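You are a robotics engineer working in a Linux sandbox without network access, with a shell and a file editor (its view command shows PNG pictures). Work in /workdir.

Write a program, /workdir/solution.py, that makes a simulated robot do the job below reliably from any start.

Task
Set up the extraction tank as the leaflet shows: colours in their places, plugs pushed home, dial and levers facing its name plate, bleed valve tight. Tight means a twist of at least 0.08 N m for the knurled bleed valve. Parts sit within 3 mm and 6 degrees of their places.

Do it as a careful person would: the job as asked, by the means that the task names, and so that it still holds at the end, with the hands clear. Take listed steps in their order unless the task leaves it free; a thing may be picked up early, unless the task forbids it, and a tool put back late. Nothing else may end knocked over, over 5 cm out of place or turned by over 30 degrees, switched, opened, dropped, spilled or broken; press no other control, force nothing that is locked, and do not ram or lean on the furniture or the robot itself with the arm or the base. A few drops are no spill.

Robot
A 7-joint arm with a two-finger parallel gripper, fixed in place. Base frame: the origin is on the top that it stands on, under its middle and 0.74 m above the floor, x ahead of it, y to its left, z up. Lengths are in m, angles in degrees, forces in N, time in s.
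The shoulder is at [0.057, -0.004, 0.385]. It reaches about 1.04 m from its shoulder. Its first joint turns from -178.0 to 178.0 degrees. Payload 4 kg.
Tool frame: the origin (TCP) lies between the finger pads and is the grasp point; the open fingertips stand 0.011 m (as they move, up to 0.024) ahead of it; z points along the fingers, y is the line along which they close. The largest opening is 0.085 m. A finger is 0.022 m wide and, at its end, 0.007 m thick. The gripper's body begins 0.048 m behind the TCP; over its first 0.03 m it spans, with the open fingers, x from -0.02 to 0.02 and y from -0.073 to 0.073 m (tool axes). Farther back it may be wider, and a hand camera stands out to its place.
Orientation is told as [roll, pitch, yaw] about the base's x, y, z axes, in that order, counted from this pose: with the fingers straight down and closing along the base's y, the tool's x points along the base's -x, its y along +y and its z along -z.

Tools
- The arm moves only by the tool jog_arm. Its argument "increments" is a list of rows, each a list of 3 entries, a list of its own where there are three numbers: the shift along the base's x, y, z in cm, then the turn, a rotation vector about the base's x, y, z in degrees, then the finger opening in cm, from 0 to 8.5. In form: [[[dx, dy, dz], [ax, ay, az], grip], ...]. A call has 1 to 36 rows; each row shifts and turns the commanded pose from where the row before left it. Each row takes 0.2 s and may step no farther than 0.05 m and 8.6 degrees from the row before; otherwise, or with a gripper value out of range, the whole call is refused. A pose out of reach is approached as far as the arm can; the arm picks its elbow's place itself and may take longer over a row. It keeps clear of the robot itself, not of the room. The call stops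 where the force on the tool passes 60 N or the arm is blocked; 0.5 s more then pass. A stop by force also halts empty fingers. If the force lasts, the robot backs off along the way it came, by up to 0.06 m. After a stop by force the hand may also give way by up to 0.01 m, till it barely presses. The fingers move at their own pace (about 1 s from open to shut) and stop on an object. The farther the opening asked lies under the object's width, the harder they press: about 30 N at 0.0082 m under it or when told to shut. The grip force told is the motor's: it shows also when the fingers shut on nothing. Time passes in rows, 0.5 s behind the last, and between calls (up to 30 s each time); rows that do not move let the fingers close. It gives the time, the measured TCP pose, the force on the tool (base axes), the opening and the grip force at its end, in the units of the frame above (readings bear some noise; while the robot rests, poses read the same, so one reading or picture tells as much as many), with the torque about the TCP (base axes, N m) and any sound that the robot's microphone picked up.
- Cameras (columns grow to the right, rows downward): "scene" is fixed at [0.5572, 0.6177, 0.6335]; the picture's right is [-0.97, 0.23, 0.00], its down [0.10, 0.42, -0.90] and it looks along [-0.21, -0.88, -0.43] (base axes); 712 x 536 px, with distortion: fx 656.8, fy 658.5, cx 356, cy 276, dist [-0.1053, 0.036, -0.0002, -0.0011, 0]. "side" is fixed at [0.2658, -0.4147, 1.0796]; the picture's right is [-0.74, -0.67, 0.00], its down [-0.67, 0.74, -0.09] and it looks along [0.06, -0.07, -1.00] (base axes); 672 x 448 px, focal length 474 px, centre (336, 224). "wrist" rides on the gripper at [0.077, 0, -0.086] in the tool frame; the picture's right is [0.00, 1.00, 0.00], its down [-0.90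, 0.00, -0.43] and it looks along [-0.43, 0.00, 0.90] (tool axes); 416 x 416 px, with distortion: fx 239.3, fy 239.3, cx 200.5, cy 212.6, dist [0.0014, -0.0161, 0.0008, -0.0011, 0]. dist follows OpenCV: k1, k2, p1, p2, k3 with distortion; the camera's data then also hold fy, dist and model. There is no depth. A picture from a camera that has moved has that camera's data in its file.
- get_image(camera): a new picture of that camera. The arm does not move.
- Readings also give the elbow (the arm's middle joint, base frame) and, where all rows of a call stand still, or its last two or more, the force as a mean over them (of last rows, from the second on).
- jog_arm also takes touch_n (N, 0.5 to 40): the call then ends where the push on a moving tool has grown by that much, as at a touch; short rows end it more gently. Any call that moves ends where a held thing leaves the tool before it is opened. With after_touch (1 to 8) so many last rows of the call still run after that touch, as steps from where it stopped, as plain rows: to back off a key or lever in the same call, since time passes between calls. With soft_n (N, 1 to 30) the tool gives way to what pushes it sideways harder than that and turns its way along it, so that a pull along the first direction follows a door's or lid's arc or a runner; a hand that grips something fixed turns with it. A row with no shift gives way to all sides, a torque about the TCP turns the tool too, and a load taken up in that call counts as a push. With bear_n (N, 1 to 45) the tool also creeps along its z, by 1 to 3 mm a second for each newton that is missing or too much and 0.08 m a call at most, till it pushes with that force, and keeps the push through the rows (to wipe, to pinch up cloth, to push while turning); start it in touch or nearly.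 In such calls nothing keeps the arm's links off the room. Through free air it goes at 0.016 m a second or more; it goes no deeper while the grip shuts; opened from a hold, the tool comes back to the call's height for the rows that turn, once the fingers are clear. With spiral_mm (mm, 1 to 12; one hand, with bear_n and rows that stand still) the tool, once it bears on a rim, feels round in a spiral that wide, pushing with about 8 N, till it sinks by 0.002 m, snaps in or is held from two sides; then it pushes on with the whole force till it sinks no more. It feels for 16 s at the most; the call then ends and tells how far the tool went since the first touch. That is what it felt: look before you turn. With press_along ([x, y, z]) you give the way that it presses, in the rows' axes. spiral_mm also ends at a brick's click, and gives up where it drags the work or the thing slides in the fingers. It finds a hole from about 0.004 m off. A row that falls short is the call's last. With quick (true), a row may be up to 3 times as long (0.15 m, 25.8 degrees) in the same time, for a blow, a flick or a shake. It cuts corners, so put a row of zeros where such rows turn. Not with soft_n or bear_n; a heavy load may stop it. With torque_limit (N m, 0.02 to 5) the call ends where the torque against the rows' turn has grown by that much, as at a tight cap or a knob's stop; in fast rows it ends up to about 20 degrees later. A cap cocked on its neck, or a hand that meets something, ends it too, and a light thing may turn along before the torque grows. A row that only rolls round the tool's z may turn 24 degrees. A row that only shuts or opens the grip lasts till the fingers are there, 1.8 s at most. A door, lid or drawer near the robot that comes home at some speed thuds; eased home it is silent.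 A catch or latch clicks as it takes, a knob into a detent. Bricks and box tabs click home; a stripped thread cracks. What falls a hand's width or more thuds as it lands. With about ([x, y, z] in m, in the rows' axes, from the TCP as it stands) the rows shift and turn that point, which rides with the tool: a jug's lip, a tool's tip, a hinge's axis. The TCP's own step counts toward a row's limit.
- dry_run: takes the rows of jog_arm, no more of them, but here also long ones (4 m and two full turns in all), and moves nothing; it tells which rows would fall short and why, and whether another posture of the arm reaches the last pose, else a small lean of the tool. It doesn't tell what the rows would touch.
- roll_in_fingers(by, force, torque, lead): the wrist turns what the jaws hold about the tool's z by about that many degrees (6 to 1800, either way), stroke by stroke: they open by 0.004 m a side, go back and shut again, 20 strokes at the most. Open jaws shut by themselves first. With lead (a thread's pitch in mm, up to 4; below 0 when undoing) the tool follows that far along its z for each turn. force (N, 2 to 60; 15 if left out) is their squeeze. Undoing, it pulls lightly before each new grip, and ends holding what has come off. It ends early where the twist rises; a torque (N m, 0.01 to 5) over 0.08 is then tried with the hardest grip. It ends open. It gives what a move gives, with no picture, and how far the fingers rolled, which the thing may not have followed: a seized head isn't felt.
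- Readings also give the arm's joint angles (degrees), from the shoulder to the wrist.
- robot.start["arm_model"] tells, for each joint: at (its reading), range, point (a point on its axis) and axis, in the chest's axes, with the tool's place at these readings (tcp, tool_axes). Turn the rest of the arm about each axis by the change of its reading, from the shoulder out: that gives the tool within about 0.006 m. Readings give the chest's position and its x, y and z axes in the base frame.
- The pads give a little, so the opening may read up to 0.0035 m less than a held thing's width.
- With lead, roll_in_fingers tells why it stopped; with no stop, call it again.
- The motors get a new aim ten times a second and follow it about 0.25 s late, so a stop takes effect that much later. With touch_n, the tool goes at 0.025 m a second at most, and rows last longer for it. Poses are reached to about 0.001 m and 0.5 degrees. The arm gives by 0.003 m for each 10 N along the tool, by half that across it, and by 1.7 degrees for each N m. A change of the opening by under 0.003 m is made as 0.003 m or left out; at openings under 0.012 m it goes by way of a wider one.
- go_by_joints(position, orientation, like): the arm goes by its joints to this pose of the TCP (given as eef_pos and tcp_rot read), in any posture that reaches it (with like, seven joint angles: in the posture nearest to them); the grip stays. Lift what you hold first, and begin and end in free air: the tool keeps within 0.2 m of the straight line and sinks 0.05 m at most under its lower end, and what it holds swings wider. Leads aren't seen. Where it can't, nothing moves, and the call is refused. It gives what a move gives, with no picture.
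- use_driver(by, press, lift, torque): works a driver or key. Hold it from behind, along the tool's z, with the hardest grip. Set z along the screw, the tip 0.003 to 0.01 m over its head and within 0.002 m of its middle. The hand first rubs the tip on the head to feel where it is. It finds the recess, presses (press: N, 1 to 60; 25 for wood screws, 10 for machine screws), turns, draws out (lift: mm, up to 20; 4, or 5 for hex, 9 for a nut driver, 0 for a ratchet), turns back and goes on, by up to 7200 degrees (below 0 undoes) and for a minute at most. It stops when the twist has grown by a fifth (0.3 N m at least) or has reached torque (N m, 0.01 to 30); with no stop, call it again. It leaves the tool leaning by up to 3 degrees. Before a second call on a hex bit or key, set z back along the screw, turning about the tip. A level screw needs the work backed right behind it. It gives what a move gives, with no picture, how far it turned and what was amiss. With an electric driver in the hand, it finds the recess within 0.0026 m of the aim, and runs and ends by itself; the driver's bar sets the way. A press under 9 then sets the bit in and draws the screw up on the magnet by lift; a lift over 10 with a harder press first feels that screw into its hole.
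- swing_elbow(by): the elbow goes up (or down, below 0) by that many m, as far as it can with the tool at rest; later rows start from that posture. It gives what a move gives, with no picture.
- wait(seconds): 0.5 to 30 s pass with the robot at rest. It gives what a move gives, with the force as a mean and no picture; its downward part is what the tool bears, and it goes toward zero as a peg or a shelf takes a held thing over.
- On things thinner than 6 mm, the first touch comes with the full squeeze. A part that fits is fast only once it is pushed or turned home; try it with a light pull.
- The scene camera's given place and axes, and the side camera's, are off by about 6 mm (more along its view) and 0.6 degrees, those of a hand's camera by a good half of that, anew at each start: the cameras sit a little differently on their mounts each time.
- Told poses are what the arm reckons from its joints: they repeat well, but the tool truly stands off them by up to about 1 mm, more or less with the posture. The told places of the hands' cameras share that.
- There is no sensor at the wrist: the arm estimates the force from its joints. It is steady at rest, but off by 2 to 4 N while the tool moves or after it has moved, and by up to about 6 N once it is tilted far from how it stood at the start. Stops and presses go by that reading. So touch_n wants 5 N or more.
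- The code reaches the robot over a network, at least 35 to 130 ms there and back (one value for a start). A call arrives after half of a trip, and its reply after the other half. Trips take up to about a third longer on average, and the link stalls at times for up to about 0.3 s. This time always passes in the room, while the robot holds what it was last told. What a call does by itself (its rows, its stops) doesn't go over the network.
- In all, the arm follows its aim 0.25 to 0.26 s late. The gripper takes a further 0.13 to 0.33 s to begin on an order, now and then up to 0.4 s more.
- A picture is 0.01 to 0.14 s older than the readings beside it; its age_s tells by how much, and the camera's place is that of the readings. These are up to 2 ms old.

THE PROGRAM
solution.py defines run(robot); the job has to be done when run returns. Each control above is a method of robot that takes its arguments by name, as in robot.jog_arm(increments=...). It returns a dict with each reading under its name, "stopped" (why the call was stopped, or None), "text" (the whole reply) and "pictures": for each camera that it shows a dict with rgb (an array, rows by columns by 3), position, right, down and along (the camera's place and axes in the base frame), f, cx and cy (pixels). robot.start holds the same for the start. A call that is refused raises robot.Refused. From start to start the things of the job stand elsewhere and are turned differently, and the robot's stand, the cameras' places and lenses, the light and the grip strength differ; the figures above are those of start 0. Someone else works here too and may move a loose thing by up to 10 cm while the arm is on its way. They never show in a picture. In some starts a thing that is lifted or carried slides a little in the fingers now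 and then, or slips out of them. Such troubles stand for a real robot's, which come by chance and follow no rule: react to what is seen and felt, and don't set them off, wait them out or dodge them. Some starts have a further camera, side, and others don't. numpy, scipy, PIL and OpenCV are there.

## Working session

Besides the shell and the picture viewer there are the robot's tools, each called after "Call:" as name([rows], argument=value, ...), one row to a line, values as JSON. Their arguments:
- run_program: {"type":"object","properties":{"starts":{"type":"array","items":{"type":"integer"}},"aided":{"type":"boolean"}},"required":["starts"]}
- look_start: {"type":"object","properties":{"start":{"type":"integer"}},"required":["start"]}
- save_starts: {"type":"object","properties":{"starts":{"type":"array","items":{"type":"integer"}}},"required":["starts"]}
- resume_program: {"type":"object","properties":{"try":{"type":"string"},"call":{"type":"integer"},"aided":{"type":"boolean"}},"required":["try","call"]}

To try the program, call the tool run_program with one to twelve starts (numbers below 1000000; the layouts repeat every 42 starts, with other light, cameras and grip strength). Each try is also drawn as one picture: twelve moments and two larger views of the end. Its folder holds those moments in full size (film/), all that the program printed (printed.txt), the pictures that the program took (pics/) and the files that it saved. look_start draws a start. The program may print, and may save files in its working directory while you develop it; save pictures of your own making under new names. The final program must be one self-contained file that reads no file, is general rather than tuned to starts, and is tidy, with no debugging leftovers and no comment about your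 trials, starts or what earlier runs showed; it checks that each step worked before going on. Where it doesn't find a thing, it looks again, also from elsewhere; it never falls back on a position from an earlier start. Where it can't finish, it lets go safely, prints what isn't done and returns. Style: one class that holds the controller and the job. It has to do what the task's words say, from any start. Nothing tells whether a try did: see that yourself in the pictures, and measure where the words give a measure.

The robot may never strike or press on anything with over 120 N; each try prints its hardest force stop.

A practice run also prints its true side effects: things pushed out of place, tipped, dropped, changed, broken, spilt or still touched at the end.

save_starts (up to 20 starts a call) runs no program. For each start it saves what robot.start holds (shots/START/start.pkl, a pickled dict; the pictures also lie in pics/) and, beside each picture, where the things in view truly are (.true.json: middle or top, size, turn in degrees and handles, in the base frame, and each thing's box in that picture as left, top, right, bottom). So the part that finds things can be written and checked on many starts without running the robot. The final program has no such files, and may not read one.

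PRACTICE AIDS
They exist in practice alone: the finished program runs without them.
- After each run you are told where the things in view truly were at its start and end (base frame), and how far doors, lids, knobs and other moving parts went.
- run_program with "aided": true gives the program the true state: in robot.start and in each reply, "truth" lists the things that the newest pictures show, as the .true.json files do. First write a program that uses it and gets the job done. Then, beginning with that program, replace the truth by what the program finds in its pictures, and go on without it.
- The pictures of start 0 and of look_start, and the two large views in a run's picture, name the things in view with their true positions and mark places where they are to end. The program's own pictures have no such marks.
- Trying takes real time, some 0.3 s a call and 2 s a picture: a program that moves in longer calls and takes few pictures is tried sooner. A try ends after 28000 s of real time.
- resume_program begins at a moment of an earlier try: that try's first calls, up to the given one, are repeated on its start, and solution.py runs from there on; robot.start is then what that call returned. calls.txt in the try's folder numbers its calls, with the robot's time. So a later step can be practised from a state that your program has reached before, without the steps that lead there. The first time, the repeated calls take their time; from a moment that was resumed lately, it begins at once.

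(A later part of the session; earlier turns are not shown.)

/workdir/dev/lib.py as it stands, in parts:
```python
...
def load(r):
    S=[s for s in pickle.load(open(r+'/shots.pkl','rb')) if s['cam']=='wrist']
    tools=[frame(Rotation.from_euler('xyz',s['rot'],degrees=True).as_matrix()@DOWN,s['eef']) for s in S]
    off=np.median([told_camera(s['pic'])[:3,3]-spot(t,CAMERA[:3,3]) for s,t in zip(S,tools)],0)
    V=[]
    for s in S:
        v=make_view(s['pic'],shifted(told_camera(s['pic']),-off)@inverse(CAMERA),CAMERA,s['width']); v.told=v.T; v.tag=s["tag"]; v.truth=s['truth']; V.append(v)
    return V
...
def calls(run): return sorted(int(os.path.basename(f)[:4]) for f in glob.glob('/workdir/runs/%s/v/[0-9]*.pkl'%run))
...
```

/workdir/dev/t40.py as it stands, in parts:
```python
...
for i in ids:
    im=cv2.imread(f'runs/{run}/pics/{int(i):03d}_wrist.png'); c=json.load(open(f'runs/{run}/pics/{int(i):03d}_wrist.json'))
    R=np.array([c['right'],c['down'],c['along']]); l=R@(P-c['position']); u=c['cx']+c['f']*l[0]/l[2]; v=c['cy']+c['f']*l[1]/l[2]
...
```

View /workdir/dev/m.png

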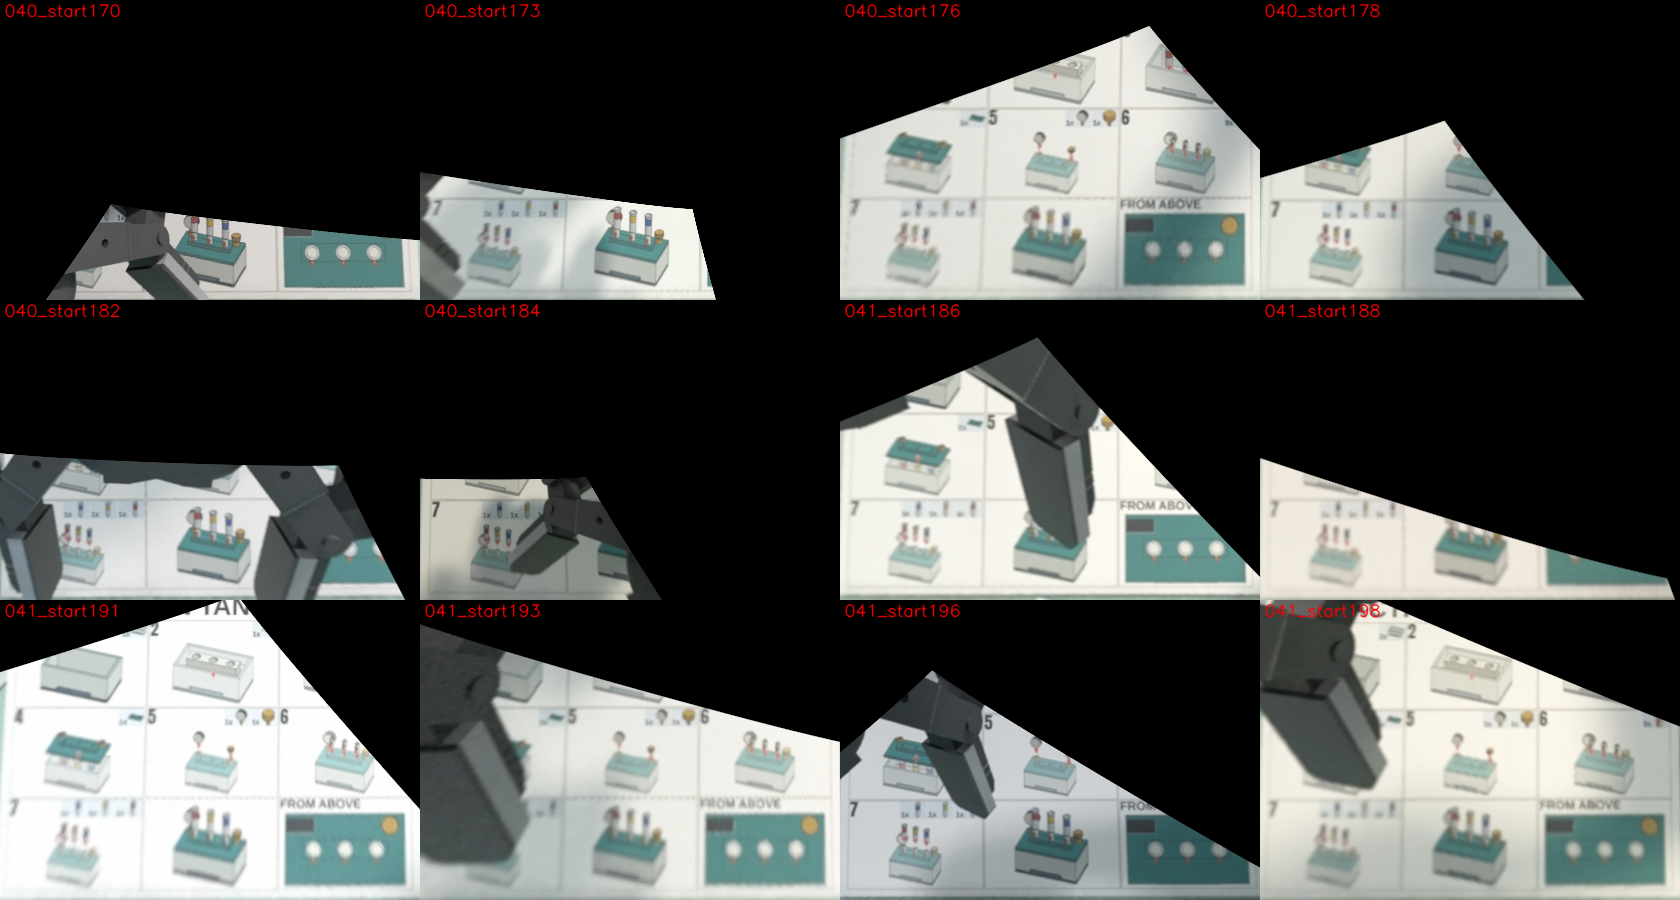

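Call:
run_program(starts=[4201,6303,8404,10506,12607,14708,16809,18910,21011,23112,25213,27314], aided=false)

```text
start 4201: the program ran to its end; ended at 1655 s after 735 calls; force stops 0; side effects: none; picture: runs/047_start4201/film.png
truly, at the start (base frame, m): extraction tank middle [0.595, 0.358, 0.036], turned -116.0 degrees; white tube rack middle [0.858, 0.382, 0.021], turned 174.0 degrees; teal tank lid middle [0.89, 0.222, 0.021], turned 82.0 degrees; red collection tube middle [0.263, 0.383, 0.025], turned 17.0 degrees; yellow collection tube middle [0.332, 0.215, 0.031], turned -179.0 degrees; blue collection tube middle [0.259, 0.317, 0.025], turned 26.0 degrees; vacuum gauge middle [0.427, 0.434, 0.014], turned -106.0 degrees; knurled bleed valve middle [0.339, 0.385, 0.024], turned -179.0 degrees; white stopcock middle [0.362, 0.175, 0.008], turned -77.0 degrees; red sorbent cartridge middle [0.298, 0.148, 0.012], turned -160.0 degrees; white stopcock middle [0.38, 0.32, 0.029], turned 1.0 degrees; yellow sorbent cartridge middle [0.438, 0.097, 0.01], turned -83.0 degrees; white stopcock middle [0.275, 0.239, 0.006], turned 128.0 degrees; blue sorbent cartridge middle [0.381, 0.272, 0.047], turned -179.0 degrees; cartridge board middle [0.38, 0.3, 0.012], turned -179.0 degrees
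truly, at the end (base frame, m): extraction tank middle [0.595, 0.358, 0.036], turned -116.0 degrees; white tube rack middle [0.595, 0.358, 0.025], turned -116.0 degrees; teal tank lid middle [0.596, 0.358, 0.08], turned -116.0 degrees; red collection tube middle [0.616, 0.399, 0.039], turned 13.0 degrees; yellow collection tube middle [0.595, 0.358, 0.039], turned 176.0 degrees; blue collection tube middle [0.576, 0.318, 0.039], turned 30.0 degrees; vacuum gauge middle [0.655, 0.403, 0.118], turned -116.0 degrees; knurled bleed valve middle [0.597, 0.285, 0.099], turned -180.0 degrees; white stopcock middle [0.571, 0.32, 0.104], turned -116.0 degrees; red sorbent cartridge middle [0.617, 0.4, 0.148], turned 170.0 degrees; white stopcock middle [0.591, 0.361, 0.104], turned -116.0 degrees; yellow sorbent cartridge middle [0.597, 0.359, 0.148], turned -112.0 degrees; white stopcock middle [0.612, 0.402, 0.104], turned -116.0 degrees; blue sorbent cartridge middle [0.577, 0.317, 0.148], turned 168.0 degrees; cartridge board middle [0.381, 0.299, 0.012], turned -180.0 degrees; lid board middle [0.829, 0.321, 0.003], turned -179.0 degrees
The extraction tank is set up.

start 6303: the program ran to its end; ended at 1641 s after 681 calls; force stops 0; side effects: none; picture: runs/047_start6303/film.png
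truly, at the start (base frame, m): extraction tank middle [0.646, -0.218, 0.036], turned 44.0 degrees; white tube rack middle [0.87, -0.332, 0.021], turned -170.0 degrees; teal tank lid middle [0.755, -0.433, 0.021], turned 147.0 degrees; red collection tube middle [0.337, -0.027, 0.009], turned -136.0 degrees; yellow collection tube middle [0.317, -0.07, 0.025], turned 96.0 degrees; blue collection tube middle [0.412, 0.039, 0.025], turned -149.0 degrees; vacuum gauge middle [0.566, -0.014, 0.043], turned 135.0 degrees; knurled bleed valve middle [0.509, 0.043, 0.024], turned 135.0 degrees; white stopcock middle [0.526, -0.067, 0.029], turned -45.0 degrees; red sorbent cartridge middle [0.366, 0.009, 0.01], turned 143.0 degrees; white stopcock middle [0.491, -0.032, 0.029], turned -45.0 degrees; yellow sorbent cartridge middle [0.492, 0.109, 0.014], turned -176.0 degrees; white stopcock middle [0.439, 0.068, 0.006], turned -121.0 degrees; blue sorbent cartridge middle [0.375, -0.152, 0.01], turned 107.0 degrees; cartridge board middle [0.477, -0.046, 0.012], turned 135.0 degrees
truly, at the end (base frame, m): extraction tank middle [0.646, -0.218, 0.036], turned 44.0 degrees; white tube rack middle [0.646, -0.219, 0.025], turned -136.0 degrees; teal tank lid middle [0.646, -0.219, 0.08], turned 44.0 degrees; red collection tube middle [0.614, -0.251, 0.039], turned -53.0 degrees; yellow collection tube middle [0.647, -0.219, 0.039], turned 94.0 degrees; blue collection tube middle [0.68, -0.187, 0.039], turned -147.0 degrees; vacuum gauge middle [0.576, -0.241, 0.118], turned 44.0 degrees; knurled bleed valve middle [0.671, -0.149, 0.099], turned 138.0 degrees; white stopcock middle [0.65, -0.223, 0.104], turned 43.0 degrees; red sorbent cartridge middle [0.613, -0.25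, 0.148], turned 128.0 degrees; white stopcock middle [0.684, -0.191, 0.104], turned 45.0 degrees; yellow sorbent cartridge middle [0.647, -0.219, 0.148], turned 63.0 degrees; white stopcock middle [0.617, -0.255, 0.104], turned 44.0 degrees; blue sorbent cartridge middle [0.68, -0.187, 0.148], turned 82.0 degrees; lid board middle [0.785, -0.387, 0.003], turned 147.0 degrees; cartridge board middle [0.476, -0.047, 0.012], turned 135.0 degrees
The extraction tank is set up.

start 8404: the program ran to its end; ended at 1769 s after 741 calls; force stops 0; side effects: none; picture: runs/047_start8404/film.png
truly, at the start (base frame, m): extraction tank middle [0.616, -0.149, 0.036], turned 6.0 degrees; white tube rack middle [0.892, -0.253, 0.021], turned -145.0 degrees; teal tank lid middle [0.761, -0.384, 0.021], turned 108.0 degrees; red collection tube middle [0.417, -0.035, 0.031], turned 135.0 degrees; yellow collection tube middle [0.364, -0.072, 0.009], turned 137.0 degrees; blue collection tube middle [0.373, 0.056, 0.025], turned 79.0 degrees; vacuum gauge middle [0.566, 0.057, 0.043], turned 135.0 degrees; knurled bleed valve middle [0.509, 0.113, 0.024], turned 135.0 degrees; white stopcock middle [0.439, -0.018, 0.027], turned -132.0 degrees; red sorbent cartridge middle [0.319, -0.054, 0.01], turned -102.0 degrees; white stopcock middle [0.342, 0.034, 0.006], turned 40.0 degrees; yellow sorbent cartridge middle [0.415, -0.097, 0.014], turned -33.0 degrees; white stopcock middle [0.444, 0.117, 0.008], turned 124.0 degrees; blue sorbent cartridge middle [0.465, 0.167, 0.01], turned 123.0 degrees; cartridge board middle [0.477, 0.025, 0.012], turned 135.0 degrees; leaflet middle [0.383, -0.365, 0.133], turned 133.0 degrees
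truly, at the end (base frame, m): extraction tank middle [0.616, -0.149, 0.036], turned 6.0 degrees; white tube rack middle [0.617, -0.148, 0.025], turned -175.0 degrees; teal tank lid middle [0.615, -0.148, 0.08], turned 6.0 degrees; red collection tube middle [0.571, -0.153, 0.039], turned 139.0 degrees; yellow collection tube middle [0.617, -0.148, 0.039], turned -22.0 degrees; blue collection tube middle [0.663, -0.144, 0.039], turned 76.0 degrees; vacuum gauge middle [0.546, -0.122, 0.118], turned 6.0 degrees; knurled bleed valve middle [0.677, -0.109, 0.099], turned 145.0 degrees; white stopcock middle [0.57, -0.159, 0.104], turned 8.0 degrees; red sorbent cartridge middle [0.569, -0.152, 0.148], turned -27.0 degrees; white stopcock middle [0.616, -0.154, 0.104], turned 6.0 degrees; yellow sorbent cartridge middle [0.615, -0.149, 0.148], turned 89.0 degrees; white stopcock middle [0.662, -0.149, 0.103], turned 7.0 degrees; blue sorbent cartridge middle [0.661, -0.144, 0.148], turned 126.0 degrees; leaflet middle [0.383, -0.365, 0.133], turned 133.0 degrees; lid board middle [0.803, -0.3, 0.003], turned 135.0 degrees
The extraction tank is set up.

start 10506: the program ran to its end; ended at 1533 s after 658 calls; force stops 0; side effects: none; picture: runs/047_start10506/film.png
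truly, at the start (base frame, m): extraction tank middle [0.674, -0.149, 0.036], turned -94.0 degrees; white tube rack middle [0.857, -0.331, 0.021], turned 127.0 degrees; teal tank lid middle [0.782, -0.46, 0.021], turned 154.0 degrees; red collection tube middle [0.409, -0.189, 0.009], turned -44.0 degrees; yellow collection tube middle [0.598, 0.018, 0.025], turned 112.0 degrees; blue collection tube middle [0.453, -0.141, 0.031], turned 135.0 degrees; vacuum gauge middle [0.347, -0.107, 0.014], turned 27.0 degrees; knurled bleed valve middle [0.509, 0.042, 0.024], turned 135.0 degrees; white stopcock middle [0.526, -0.068, 0.029], turned -45.0 degrees; red sorbent cartridge middle [0.31, -0.071, 0.01], turned -5.0 degrees; white stopcock middle [0.492, 0.091, 0.011], turned -174.0 degrees; yellow sorbent cartridge middle [0.343, 0.007, 0.01], turned -19.0 degrees; white stopcock middle [0.466, -0.116, 0.027], turned -130.0 degrees; blue sorbent cartridge middle [0.388, 0.048, 0.01], turned -35.0 degrees; leaflet middle [0.395, -0.446, 0.133], turned 131.0 degrees
truly, at the end (base frame, m): extraction tank middle [0.674, -0.149, 0.036], turned -94.0 degrees; white tube rack middle [0.675, -0.149, 0.025], turned 86.0 degrees; teal tank lid middle [0.675, -0.148, 0.08], turned -94.0 degrees; red collection tube middle [0.679, -0.102, 0.039], turned 13.0 degrees; yellow collection tube middle [0.676, -0.148, 0.039], turned 112.0 degrees; blue collection tube middle [0.672, -0.194, 0.039], turned 136.0 degrees; vacuum gauge middle [0.713, -0.085, 0.118], turned -94.0 degrees; knurled bleed valve middle [0.703, -0.217, 0.099], turned 132.0 degrees; white stopcock middle [0.669, -0.148, 0.104], turned -94.0 degrees; red sorbent cartridge middle [0.678, -0.102, 0.148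], turned -96.0 degrees; white stopcock middle [0.666, -0.194, 0.104], turned -92.0 degrees; yellow sorbent cartridge middle [0.675, -0.148, 0.148], turned 31.0 degrees; white stopcock middle [0.673, -0.102, 0.104], turned -93.0 degrees; blue sorbent cartridge middle [0.672, -0.194, 0.148], turned -24.0 degrees; cartridge board middle [0.477, -0.046, 0.012], turned 135.0 degrees; leaflet middle [0.395, -0.446, 0.133], turned 131.0 degrees
The extraction tank is set up.

start 12607: the program ran to its end; ended at 1448 s after 683 calls; force stops 0; side effects: none; picture: runs/047_start12607/film.png
truly, at the start (base frame, m): extraction tank middle [0.691, -0.154, 0.036], turned -63.0 degrees; white tube rack middle [0.828, -0.338, 0.021], turned 138.0 degrees; teal tank lid middle [0.744, -0.461, 0.021], turned -47.0 degrees; red collection tube middle [0.343, -0.015, 0.009], turned -137.0 degrees; yellow collection tube middle [0.339, -0.121, 0.025], turned 64.0 degrees; blue collection tube middle [0.388, -0.142, 0.025], turned -128.0 degrees; vacuum gauge middle [0.496, 0.126, 0.012], turned -11.0 degrees; knurled bleed valve middle [0.509, 0.043, 0.024], turned 135.0 degrees; white stopcock middle [0.415, -0.173, 0.008], turned -161.0 degrees; red sorbent cartridge middle [0.632, 0.039, 0.01], turned -154.0 degrees; white stopcock middle [0.491, -0.032, 0.029], turned -45.0 degrees; yellow sorbent cartridge middle [0.416, 0.064, 0.01], turned -5.0 degrees; white stopcock middle [0.322, -0.061, 0.006], turned -113.0 degrees; blue sorbent cartridge middle [0.358, 0.035, 0.01], turned 99.0 degrees; cartridge board middle [0.477, -0.046, 0.012], turned 135.0 degrees
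truly, at the end (base frame, m): extraction tank middle [0.691, -0.154, 0.036], turned -63.0 degrees; white tube rack middle [0.692, -0.154, 0.025], turned 117.0 degrees; teal tank lid middle [0.692, -0.153, 0.08], turned -63.0 degrees; red collection tube middle [0.671, -0.113, 0.039], turned 49.0 degrees; yellow collection tube middle [0.692, -0.155, 0.039], turned 68.0 degrees; blue collection tube middle [0.714, -0.194, 0.039], turned -130.0 degrees; vacuum gauge middle [0.691, -0.079, 0.118], turned -63.0 degrees; knurled bleed valve middle [0.751, -0.197, 0.099], turned 139.0 degrees; white stopcock middle [0.686, -0.156, 0.104], turned -63.0 degrees; red sorbent cartridge middle [0.67, -0.112, 0.148], turned 5.0 degrees; white stopcock middle [0.708, -0.196, 0.104], turned -63.0 degrees; yellow sorbent cartridge middle [0.692, -0.153, 0.147], turned 56.0 degrees; white stopcock middle [0.665, -0.115, 0.104], turned -63.0 degrees; blue sorbent cartridge middle [0.714, -0.193, 0.148], turned 72.0 degrees; cartridge board middle [0.476, -0.046, 0.012], turned 135.0 degrees; lid board middle [0.784, -0.386, 0.003], turned 138.0 degrees
The extraction tank is set up.

start 14708: the program ran to its end; ended at 2317 s after 986 calls; force stops 0; side effects: none; picture: runs/047_start14708/film.png
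truly, at the start (base frame, m): extraction tank middle [0.666, -0.164, 0.036], turned -15.0 degrees; white tube rack middle [0.896, -0.294, 0.021], turned 143.0 degrees; teal tank lid middle [0.797, -0.39, 0.021], turned 146.0 degrees; red collection tube middle [0.456, 0.1, 0.009], turned -136.0 degrees; yellow collection tube middle [0.353, -0.061, 0.025], turned -137.0 degrees; blue collection tube middle [0.488, -0.106, 0.031], turned 135.0 degrees; vacuum gauge middle [0.643, 0.054, 0.013], turned 41.0 degrees; knurled bleed valve middle [0.544, 0.078, 0.024], turned 135.0 degrees; white stopcock middle [0.594, 0.102, 0.006], turned -125.0 degrees; red sorbent cartridge middle [0.368, 0.012, 0.01], turned 174.0 degrees; white stopcock middle [0.412, -0.096, 0.011], turned -155.0 degrees; yellow sorbent cartridge middle [0.47, -0.05, 0.046], turned -16.0 degrees; white stopcock middle [0.507, 0.116, 0.007], turned -140.0 degrees; blue sorbent cartridge middle [0.439, -0.138, 0.01], turned -128.0 degrees; cartridge board middle [0.513, -0.011, 0.012], turned 135.0 degrees
truly, at the end (base frame, m): extraction tank middle [0.666, -0.164, 0.036], turned -15.0 degrees; white tube rack middle [0.665, -0.163, 0.025], turned 164.0 degrees; teal tank lid middle [0.667, -0.164, 0.08], turned -15.0 degrees; red collection tube middle [0.621, -0.15, 0.039], turned -39.0 degrees; yellow collection tube middle [0.666, -0.162, 0.039], turned -134.0 degrees; blue collection tube middle [0.71, -0.176, 0.039], turned 134.0 degrees; vacuum gauge middle [0.612, -0.114, 0.118], turned -16.0 degrees; knurled bleed valve middle [0.739, -0.149, 0.099], turned 130.0 degrees; white stopcock middle [0.665, -0.169, 0.104], turned -16.0 degrees; red sorbent cartridge middle [0.622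, -0.15, 0.148], turned 160.0 degrees; white stopcock middle [0.709, -0.181, 0.104], turned -17.0 degrees; yellow sorbent cartridge middle [0.667, -0.164, 0.148], turned -19.0 degrees; white stopcock middle [0.621, -0.157, 0.104], turned -15.0 degrees; blue sorbent cartridge middle [0.711, -0.176, 0.147], turned 87.0 degrees; leaflet middle [0.438, -0.338, 0.133], turned 133.0 degrees; lid board middle [0.828, -0.344, 0.003], turned 146.0 degrees
The extraction tank is set up.

start 16809: the program ran to its end; ended at 1475 s after 654 calls; force stops 0; side effects: none; picture: runs/047_start16809/film.png
truly, at the start (base frame, m): extraction tank middle [0.59, 0.363, 0.036], turned -113.0 degrees; white tube rack middle [0.91, 0.401, 0.021], turned 4.0 degrees; teal tank lid middle [0.848, 0.223, 0.021], turned 168.0 degrees; red collection tube middle [0.262, 0.406, 0.025], turned 10.0 degrees; yellow collection tube middle [0.263, 0.445, 0.025], turned -84.0 degrees; blue collection tube middle [0.287, 0.266, 0.031], turned 86.0 degrees; vacuum gauge middle [0.41, 0.39, 0.043], turned -180.0 degrees; knurled bleed valve middle [0.33, 0.39, 0.024], turned -180.0 degrees; white stopcock middle [0.266, 0.359, 0.006], turned 21.0 degrees; red sorbent cartridge middle [0.258, 0.295, 0.01], turned -123.0 degrees; white stopcock middle [0.401, 0.429, 0.008], turned 98.0 degrees; yellow sorbent cartridge middle [0.256, 0.229, 0.01], turned 34.0 degrees; white stopcock middle [0.256, 0.172, 0.006], turned -164.0 degrees; blue sorbent cartridge middle [0.421, 0.148, 0.01], turned -94.0 degrees; cartridge board middle [0.37, 0.305, 0.012], turned -180.0 degrees; leaflet middle [0.504, -0.03, 0.133], turned 179.0 degrees
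truly, at the end (base frame, m): extraction tank middle [0.59, 0.363, 0.036], turned -113.0 degrees; white tube rack middle [0.589, 0.363, 0.025], turned 67.0 degrees; teal tank lid middle [0.59, 0.364, 0.08], turned -113.0 degrees; red collection tube middle [0.607, 0.405, 0.039], turned 13.0 degrees; yellow collection tube middle [0.589, 0.363, 0.039], turned -84.0 degrees; blue collection tube middle [0.572, 0.321, 0.039], turned 85.0 degrees; vacuum gauge middle [0.647, 0.412, 0.118], turned -113.0 degrees; knurled bleed valve middle [0.595, 0.29, 0.099], turned 176.0 degrees; white stopcock middle [0.585, 0.366, 0.104], turned -113.0 degrees; red sorbent cartridge middle [0.608, 0.406, 0.148], turned 73.0 degrees; white stopcock middle [0.567, 0.324, 0.104], turned -112.0 degrees; yellow sorbent cartridge middle [0.591, 0.364, 0.148], turned -63.0 degrees; white stopcock middle [0.603, 0.409, 0.104], turned -114.0 degrees; blue sorbent cartridge middle [0.573, 0.322, 0.148], turned 146.0 degrees; cartridge board middle [0.37, 0.304, 0.012], turned 180.0 degrees; lid board middle [0.838, 0.307, 0.003], turned -174.0 degrees
The extraction tank is set up.

start 18910: the program ran to its end; ended at 1746 s after 743 calls; force stops 0; side effects: none; picture: runs/047_start18910/film.png
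truly, at the start (base frame, m): extraction tank middle [0.588, -0.205, 0.036], turned 6.0 degrees; white tube rack middle [0.834, -0.315, 0.021], turned 130.0 degrees; teal tank lid middle [0.742, -0.392, 0.021], turned 130.0 degrees; red collection tube middle [0.385, 0.08, 0.025], turned 138.0 degrees; yellow collection tube middle [0.346, -0.035, 0.031], turned 135.0 degrees; blue collection tube middle [0.345, -0.127, 0.009], turned -43.0 degrees; vacuum gauge middle [0.575, 0.046, 0.014], turned 50.0 degrees; knurled bleed valve middle [0.474, 0.078, 0.024], turned 135.0 degrees; white stopcock middle [0.491, -0.032, 0.029], turned -45.0 degrees; red sorbent cartridge middle [0.317, 0.087, 0.01], turned 135.0 degrees; white stopcock middle [0.412, 0.114, 0.006], turned 78.0 degrees; yellow sorbent cartridge middle [0.264, -0.052, 0.01], turned -11.0 degrees; white stopcock middle [0.385, -0.137, 0.008], turned -105.0 degrees; blue sorbent cartridge middle [0.319, -0.1, 0.01], turned -36.0 degrees; cartridge board middle [0.442, -0.01, 0.012], turned 135.0 degrees; leaflet middle [0.267, -0.378, 0.133], turned 138.0 degrees
truly, at the end (base frame, m): extraction tank middle [0.507, -0.249, 0.036], turned 6.0 degrees; white tube rack middle [0.507, -0.248, 0.025], turned -174.0 degrees; teal tank lid middle [0.508, -0.249, 0.08], turned 6.0 degrees; red collection tube middle [0.461, -0.253, 0.039], turned 143.0 degrees; yellow collection tube middle [0.507, -0.247, 0.039], turned 100.0 degrees; blue collection tube middle [0.553, -0.243, 0.039], turned -27.0 degrees; vacuum gauge middle [0.439, -0.224, 0.118], turned 7.0 degrees; knurled bleed valve middle [0.57, -0.209, 0.099], turned 138.0 degrees; white stopcock middle [0.554, -0.25, 0.104], turned 6.0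 degrees; red sorbent cartridge middle [0.46, -0.254, 0.148], turned -123.0 degrees; white stopcock middle [0.509, -0.255, 0.104], turned 6.0 degrees; yellow sorbent cartridge middle [0.508, -0.249, 0.148], turned -72.0 degrees; white stopcock middle [0.463, -0.26, 0.104], turned 6.0 degrees; blue sorbent cartridge middle [0.554, -0.244, 0.148], turned 55.0 degrees; leaflet middle [0.267, -0.378, 0.133], turned 138.0 degrees; lid board middle [0.784, -0.357, 0.003], turned 130.0 degrees
The extraction tank is set up.

start 21011: the program ran to its end; ended at 1232 s after 477 calls; force stops 0; side effects: ex cock1 on the floor; picture: runs/047_start21011/film.png
truly, at the start (base frame, m): extraction tank middle [0.585, -0.312, 0.036], turned -130.0 degrees; white tube rack middle [0.861, -0.387, 0.021], turned 121.0 degrees; teal tank lid middle [0.723, -0.447, 0.021], turned 120.0 degrees; red collection tube middle [0.331, -0.183, 0.009], turned 130.0 degrees; yellow collection tube middle [0.263, -0.104, 0.025], turned -142.0 degrees; blue collection tube middle [0.327, -0.083, 0.031], turned 146.0 degrees; vacuum gauge middle [0.535, -0.059, 0.043], turned 132.0 degrees; knurled bleed valve middle [0.482, 0.0, 0.024], turned 132.0 degrees; white stopcock middle [0.359, -0.209, 0.006], turned 175.0 degrees; red sorbent cartridge middle [0.297, -0.165, 0.01], turned 86.0 degrees; white stopcock middle [0.412, 0.016, 0.006], turned 132.0 degrees; yellow sorbent cartridge middle [0.458, -0.142, 0.047], turned 132.0 degrees; white stopcock middle [0.382, -0.01, 0.006], turned -56.0 degrees; blue sorbent cartridge middle [0.456, 0.047, 0.014], turned 114.0 degrees; cartridge board middle [0.445, -0.086, 0.012], turned 132.0 degrees
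truly, at the end (base frame, m): extraction tank middle [0.585, -0.312, 0.036], turned -130.0 degrees; white tube rack middle [0.584, -0.312, 0.025], turned 50.0 degrees; teal tank lid middle [0.584, -0.312, 0.08], turned -130.0 degrees; red collection tube middle [0.614, -0.276, 0.039], turned -165.0 degrees; yellow collection tube middle [0.584, -0.312, 0.039], turned -144.0 degrees; blue collection tube middle [0.555, -0.347, 0.039], turned 135.0 degrees; vacuum gauge middle [0.652, -0.282, 0.118], turned -130.0 degrees; knurled bleed valve middle [0.567, -0.383, 0.099], turned 143.0 degrees; white stopcock middle [0.359, -0.209, 0.006], turned 175.0 degrees; red sorbent cartridge middle [0.297, -0.165, 0.01], turned 86.0 degrees; white stopcock middle [1.512, -0.431, -0.734], turned 71.0 degrees; yellow sorbent cartridge middle [0.457, -0.142, 0.047], turned 132.0 degrees; white stopcock middle [0.34, 0.221, 0.006], turned -136.0 degrees; blue sorbent cartridge middle [0.42, 0.16, 0.01], turned 37.0 degrees; cartridge board middle [0.445, -0.087, 0.012], turned 132.0 degrees; lid board middle [0.771, -0.419, 0.003], turned 120.0 degrees
Not done: can't find the stopcock 1; not fitted: red cartridge, yellow cartridge, blue cartridge, stopcock 1, stopcock 2, stopcock 3.

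start 23112: the program ran to its end; ended at 1736 s after 769 calls; force stops 0; side effects: none; picture: runs/047_start23112/film.png
truly, at the start (base frame, m): extraction tank middle [0.62, -0.236, 0.036], turned -8.0 degrees; white tube rack middle [0.843, -0.349, 0.021], turned 131.0 degrees; teal tank lid middle [0.752, -0.428, 0.021], turned 131.0 degrees; red collection tube middle [0.276, -0.129, 0.009], turned -55.0 degrees; yellow collection tube middle [0.272, -0.11, 0.025], turned 24.0 degrees; blue collection tube middle [0.417, -0.177, 0.031], turned 135.0 degrees; vacuum gauge middle [0.36, -0.084, 0.041], turned 156.0 degrees; knurled bleed valve middle [0.474, 0.007, 0.024], turned 135.0 degrees; white stopcock middle [0.373, -0.008, 0.006], turned 139.0 degrees; red sorbent cartridge middle [0.376, -0.224, 0.012], turned 175.0 degrees; white stopcock middle [0.434, 0.056, 0.006], turned 155.0 degrees; yellow sorbent cartridge middle [0.458, -0.136, 0.047], turned 135.0 degrees; white stopcock middle [0.468, 0.087, 0.006], turned -52.0 degrees; blue sorbent cartridge middle [0.321, -0.183, 0.01], turned -151.0 degrees; leaflet middle [0.335, -0.439, 0.133], turned 137.0 degrees; cartridge board middle [0.442, -0.081, 0.012], turned 135.0 degrees
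truly, at the end (base frame, m): extraction tank middle [0.57, -0.281, 0.036], turned -8.0 degrees; white tube rack middle [0.571, -0.281, 0.025], turned 172.0 degrees; teal tank lid middle [0.571, -0.282, 0.08], turned -8.0 degrees; red collection tube middle [0.525, -0.275, 0.039], turned 92.0 degrees; yellow collection tube middle [0.571, -0.281, 0.039], turned -38.0 degrees; blue collection tube middle [0.616, -0.289, 0.039], turned 141.0 degrees; vacuum gauge middle [0.51, -0.239, 0.118], turned -8.0 degrees; knurled bleed valve middle [0.641, -0.258, 0.099], turned 136.0 degrees; white stopcock middle [0.525, -0.281, 0.104], turned -8.0 degrees; red sorbent cartridge middle [0.525, -0.274, 0.148], turned -117.0 degrees; white stopcock middle [0.57, -0.287, 0.104], turned -9.0 degrees; yellow sorbent cartridge middle [0.571, -0.282, 0.148], turned 134.0 degrees; white stopcock middle [0.616, -0.294, 0.104], turned -8.0 degrees; blue sorbent cartridge middle [0.617, -0.288, 0.148], turned -33.0 degrees; leaflet middle [0.335, -0.439, 0.133], turned 137.0 degrees; lid board middle [0.794, -0.392, 0.003], turned 131.0 degrees
The extraction tank is set up.

start 25213: the program ran to its end; ended at 1673 s after 747 calls; force stops 0; side effects: none; picture: runs/047_start25213/film.png
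truly, at the start (base frame, m): extraction tank middle [0.746, -0.139, 0.036], turned 56.0 degrees; white tube rack middle [0.933, -0.348, 0.021], turned -50.0 degrees; teal tank lid middle [0.794, -0.385, 0.021], turned 139.0 degrees; red collection tube middle [0.446, -0.154, 0.025], turned 176.0 degrees; yellow collection tube middle [0.417, -0.035, 0.031], turned 135.0 degrees; blue collection tube middle [0.406, -0.088, 0.025], turned -48.0 degrees; vacuum gauge middle [0.634, 0.069, 0.013], turned -119.0 degrees; knurled bleed valve middle [0.544, 0.078, 0.024], turned 135.0 degrees; white stopcock middle [0.358, -0.018, 0.006], turned 50.0 degrees; red sorbent cartridge middle [0.431, 0.096, 0.01], turned -49.0 degrees; white stopcock middle [0.526, 0.003, 0.029], turned -45.0 degrees; yellow sorbent cartridge middle [0.511, -0.091, 0.046], turned 108.0 degrees; white stopcock middle [0.492, 0.1, 0.01], turned -171.0 degrees; blue sorbent cartridge middle [0.408, 0.045, 0.012], turned -155.0 degrees; cartridge board middle [0.513, -0.01, 0.012], turned 135.0 degrees; leaflet middle [0.386, -0.376, 0.133], turned 152.0 degrees
truly, at the end (base frame, m): extraction tank middle [0.746, -0.139, 0.036], turned 56.0 degrees; white tube rack middle [0.746, -0.139, 0.025], turned -124.0 degrees; teal tank lid middle [0.746, -0.139, 0.08], turned 55.0 degrees; red collection tube middle [0.721, -0.177, 0.039], turned 179.0 degrees; yellow collection tube middle [0.747, -0.138, 0.039], turned 137.0 degrees; blue collection tube middle [0.772, -0.101, 0.039], turned -51.0 degrees; vacuum gauge middle [0.682, -0.175, 0.118], turned 55.0 degrees; knurled bleed valve middle [0.757, -0.066, 0.099], turned 144.0 degrees; white stopcock middle [0.751, -0.143, 0.104],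 turned 55.0 degrees; red sorbent cartridge middle [0.72, -0.177, 0.148], turned -42.0 degrees; white stopcock middle [0.778, -0.105, 0.104], turned 58.0 degrees; yellow sorbent cartridge middle [0.746, -0.139, 0.148], turned 129.0 degrees; white stopcock middle [0.725, -0.18, 0.104], turned 54.0 degrees; blue sorbent cartridge middle [0.773, -0.102, 0.148], turned 141.0 degrees; lid board middle [0.831, -0.343, 0.003], turned 139.0 degrees; cartridge board middle [0.513, -0.011, 0.012], turned 135.0 degrees
The extraction tank is set up.

start 27314: the program ran to its end; ended at 1681 s after 710 calls; force stops 0; side effects: none; picture: runs/047_start27314/film.png
truly, at the start (base frame, m): extraction tank middle [0.661, -0.129, 0.036], turned 66.0 degrees; white tube rack middle [0.822, -0.284, 0.021], turned 44.0 degrees; teal tank lid middle [0.723, -0.425, 0.021], turned 128.0 degrees; red collection tube middle [0.382, -0.071, 0.031], turned 135.0 degrees; yellow collection tube middle [0.437, 0.121, 0.025], turned 20.0 degrees; blue collection tube middle [0.417, -0.106, 0.031], turned 135.0 degrees; vacuum gauge middle [0.571, 0.05, 0.012], turned -179.0 degrees; knurled bleed valve middle [0.474, 0.078, 0.024], turned 135.0 degrees; white stopcock middle [0.398, 0.078, 0.007], turned -133.0 degrees; red sorbent cartridge middle [0.298, -0.058, 0.014], turned -39.0 degrees; white stopcock middle [0.456, 0.003, 0.029], turned -45.0 degrees; yellow sorbent cartridge middle [0.333, 0.041, 0.01], turned 138.0 degrees; white stopcock middle [0.354, -0.113, 0.006], turned -129.0 degrees; blue sorbent cartridge middle [0.422, -0.03, 0.047], turned 135.0 degrees; cartridge board middle [0.442, -0.01, 0.012], turned 135.0 degrees; leaflet middle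 [0.335, -0.363, 0.133], turned 125.0 degrees
truly, at the end (base frame, m): extraction tank middle [0.661, -0.129, 0.036], turned 66.0 degrees; white tube rack middle [0.661, -0.128, 0.025], turned 66.0 degrees; teal tank lid middle [0.662, -0.129, 0.08], turned 66.0 degrees; red collection tube middle [0.642, -0.17, 0.039], turned 134.0 degrees; yellow collection tube middle [0.662, -0.128, 0.039], turned 17.0 degrees; blue collection tube middle [0.681, -0.086, 0.039], turned 143.0 degrees; vacuum gauge middle [0.604, -0.176, 0.118], turned 66.0 degrees; knurled bleed valve middle [0.658, -0.055, 0.099], turned 137.0 degrees; white stopcock middle [0.648, -0.173, 0.104], turned 66.0 degrees; red sorbent cartridge middle [0.643, -0.171, 0.148], turned 90.0 degrees; white stopcock middle [0.686, -0.089, 0.104], turned 66.0 degrees; yellow sorbent cartridge middle [0.662, -0.129, 0.148], turned -52.0 degrees; white stopcock middle [0.667, -0.131, 0.104], turned 66.0 degrees; blue sorbent cartridge middle [0.68, -0.087, 0.147], turned 142.0 degrees; cartridge board middle [0.442, -0.012, 0.012], turned 135.0 degrees; lid board middle [0.748, -0.347, 0.003], turned 134.0 degrees
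The extraction tank is set up.
```

```bash
cd /workdir; cp solution.py final_047.py; rm -rf src_047; cp -r src src_047; python - <<'E'
import glob,os
run='runs/047_start21011'
C=[l.split() for l in open(run+'/calls.txt')]
P=sorted(int(os.path.basename(f).split('_')[0]) for f in glob.glob(run+'/pics/*.png'))
G=[c for c in C if c[3]=='get_image']
print(len(P),len(G))
m={c[0]:p for c,p in zip(G[::-1],P[::-1])}
k=max(i for i,c in enumerate(C) if c[3].startswith('roll'))
print(' '.join('%s%s'%({'jog_arm':'j','go_by_joints':'g','get_image':'\n%s(%ss) pic'%(c[0],c[1]),'roll_in_fingers':'R'}[c[3]],m.get(c[0],'')) for c in C[k:k+110]))
E
```

```text
136 133
R j j j j g 
300(774.5s) pic333 g 
302(778.4s) pic335 g g 
305(784.6s) pic339 g g 
308(800.4s) pic342 g 
310(819.2s) pic344 g g 
313(824.4s) pic347 g g 
316(838.9s) pic351 j j j j 
321(854.7s) pic356 j j g g j 
327(865.0s) pic362 j j j j j j j g 
336(875.5s) pic371 g 
338(887.1s) pic374 g 
340(894.5s) pic376 g 
342(906.9s) pic378 g 
344(914.3s) pic380 g 
346(926.1s) pic382 g 
348(932.5s) pic384 j j j j 
353(938.7s) pic390 j j j g j 
359(948.6s) pic396 j j j j j j j g 
368(959.2s) pic405 g 
370(964.6s) pic407 g 
372(968.9s) pic409 g 
374(975.3s) pic411 g 
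376(980.6s) pic413 j j j j 
381(986.8s) pic419 j j j g g j 
388(994.9s) pic426 j j j j j j j g 
397(1005.2s) pic435 g 
399(1008.6s) pic437 g g 
402(1016.7s) pic440 j
```

View /workdir/runs/047_start21011/film.png

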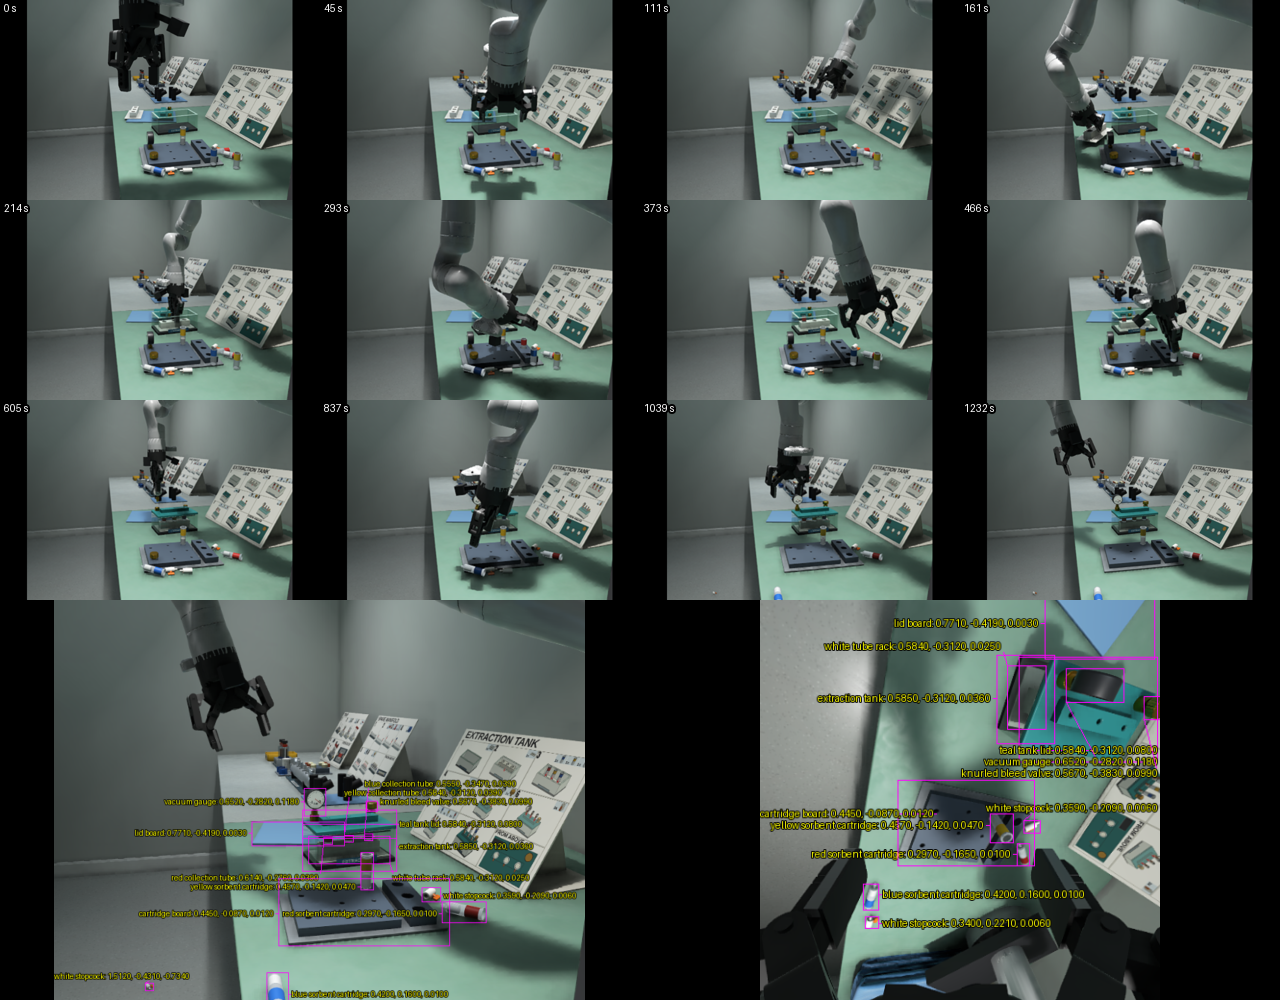

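```bash
cd /workdir; sed -n 388,420p runs/047_start21011/calls.txt | tr '\n' ';'; ls runs/047_start21011/pics | grep png | sed 's/_wrist.png//' | awk '$1>=405 && $1<480' | tr '\n' ' '; python - <<'E'
import cv2,numpy as np,glob,os,json
P=sorted(int(os.path.basename(f).split('_')[0]) for f in glob.glob('runs/047_start21011/pics/*wrist.png'))
P=[p for p in P if p>=405][:12]
t=[]
for i in P:
    im=cv2.imread(f'runs/047_start21011/pics/{i}_wrist.png'); cv2.putText(im,str(i),(4,18),0,.6,(0,255,255),2); t.append(im)
    c=json.load(open(f'runs/047_start21011/pics/{i}_wrist.json')); print(i,c['position'],c['along'])
cv2.imwrite('dev/m.png',np.vstack([np.hstack(t[k:k+4]) for k in (0,4,8)]))
E
```

```text
388 994.9 s get_image;389 996.0 s jog_arm;390 996.7 s jog_arm;391 998.9 s jog_arm;392 1000.0 s jog_arm;393 1001.1 s jog_arm;394 1002.1 s jog_arm;395 1003.6 s jog_arm;396 1005.1 s go_by_joints;397 1005.2 s get_image;398 1008.5 s go_by_joints;399 1008.6 s get_image;400 1013.1 s go_by_joints;401 1016.6 s go_by_joints;402 1016.7 s get_image;403 1018.8 s jog_arm;404 1019.7 s jog_arm;405 1021.9 s jog_arm;406 1023.2 s jog_arm;407 1023.3 s get_image;408 1024.7 s jog_arm;409 1025.6 s jog_arm;410 1027.5 s jog_arm;411 1028.8 s jog_arm;412 1030.0 s jog_arm;413 1031.1 s jog_arm;414 1033.2 s jog_arm;415 1038.8 s go_by_joints;416 1038.8 s get_image;417 1052.9 s go_by_joints;418 1052.9 s get_image;419 1055.4 s go_by_joints;420 1055.4 s get_image;405 407 409 411 413 419 426 435 437 440 445 455 457 459 461 464 467 470 472 474 476 478 405 [0.4014, 0.2555, 0.1648] [-0.4666, -0.2653, -0.8437]
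407 [0.288, 0.3046, 0.1491] [0.2135, -0.5975, -0.7729]
409 [0.4102, 0.0874, 0.1641] [-0.0655, -0.5239, -0.8492]
411 [0.5103, 0.0148, 0.1492] [-0.6655, -0.0621, -0.7438]
413 [0.464, -0.04, 0.1646] [-0.2918, 0.313, -0.9038]
419 [0.4642, -0.0402, 0.1143] [-0.2903, 0.3137, -0.9041]
426 [0.6934, -0.1047, 0.1347] [-0.4151, -0.0919, -0.9051]
435 [0.6914, -0.1189, 0.1645] [-0.5406, 0.0019, -0.8412]
437 [0.6196, -0.2177, 0.1497] [-0.119, 0.6251, -0.7714]
440 [0.5938, 0.0207, 0.0824] [0.2102, -0.9201, -0.3304]
445 [0.5941, 0.0207, 0.0311] [0.2067, -0.9241, -0.3215]
455 [0.4897, -0.0461, 0.2651] [0.5264, -0.311, -0.7913]
```

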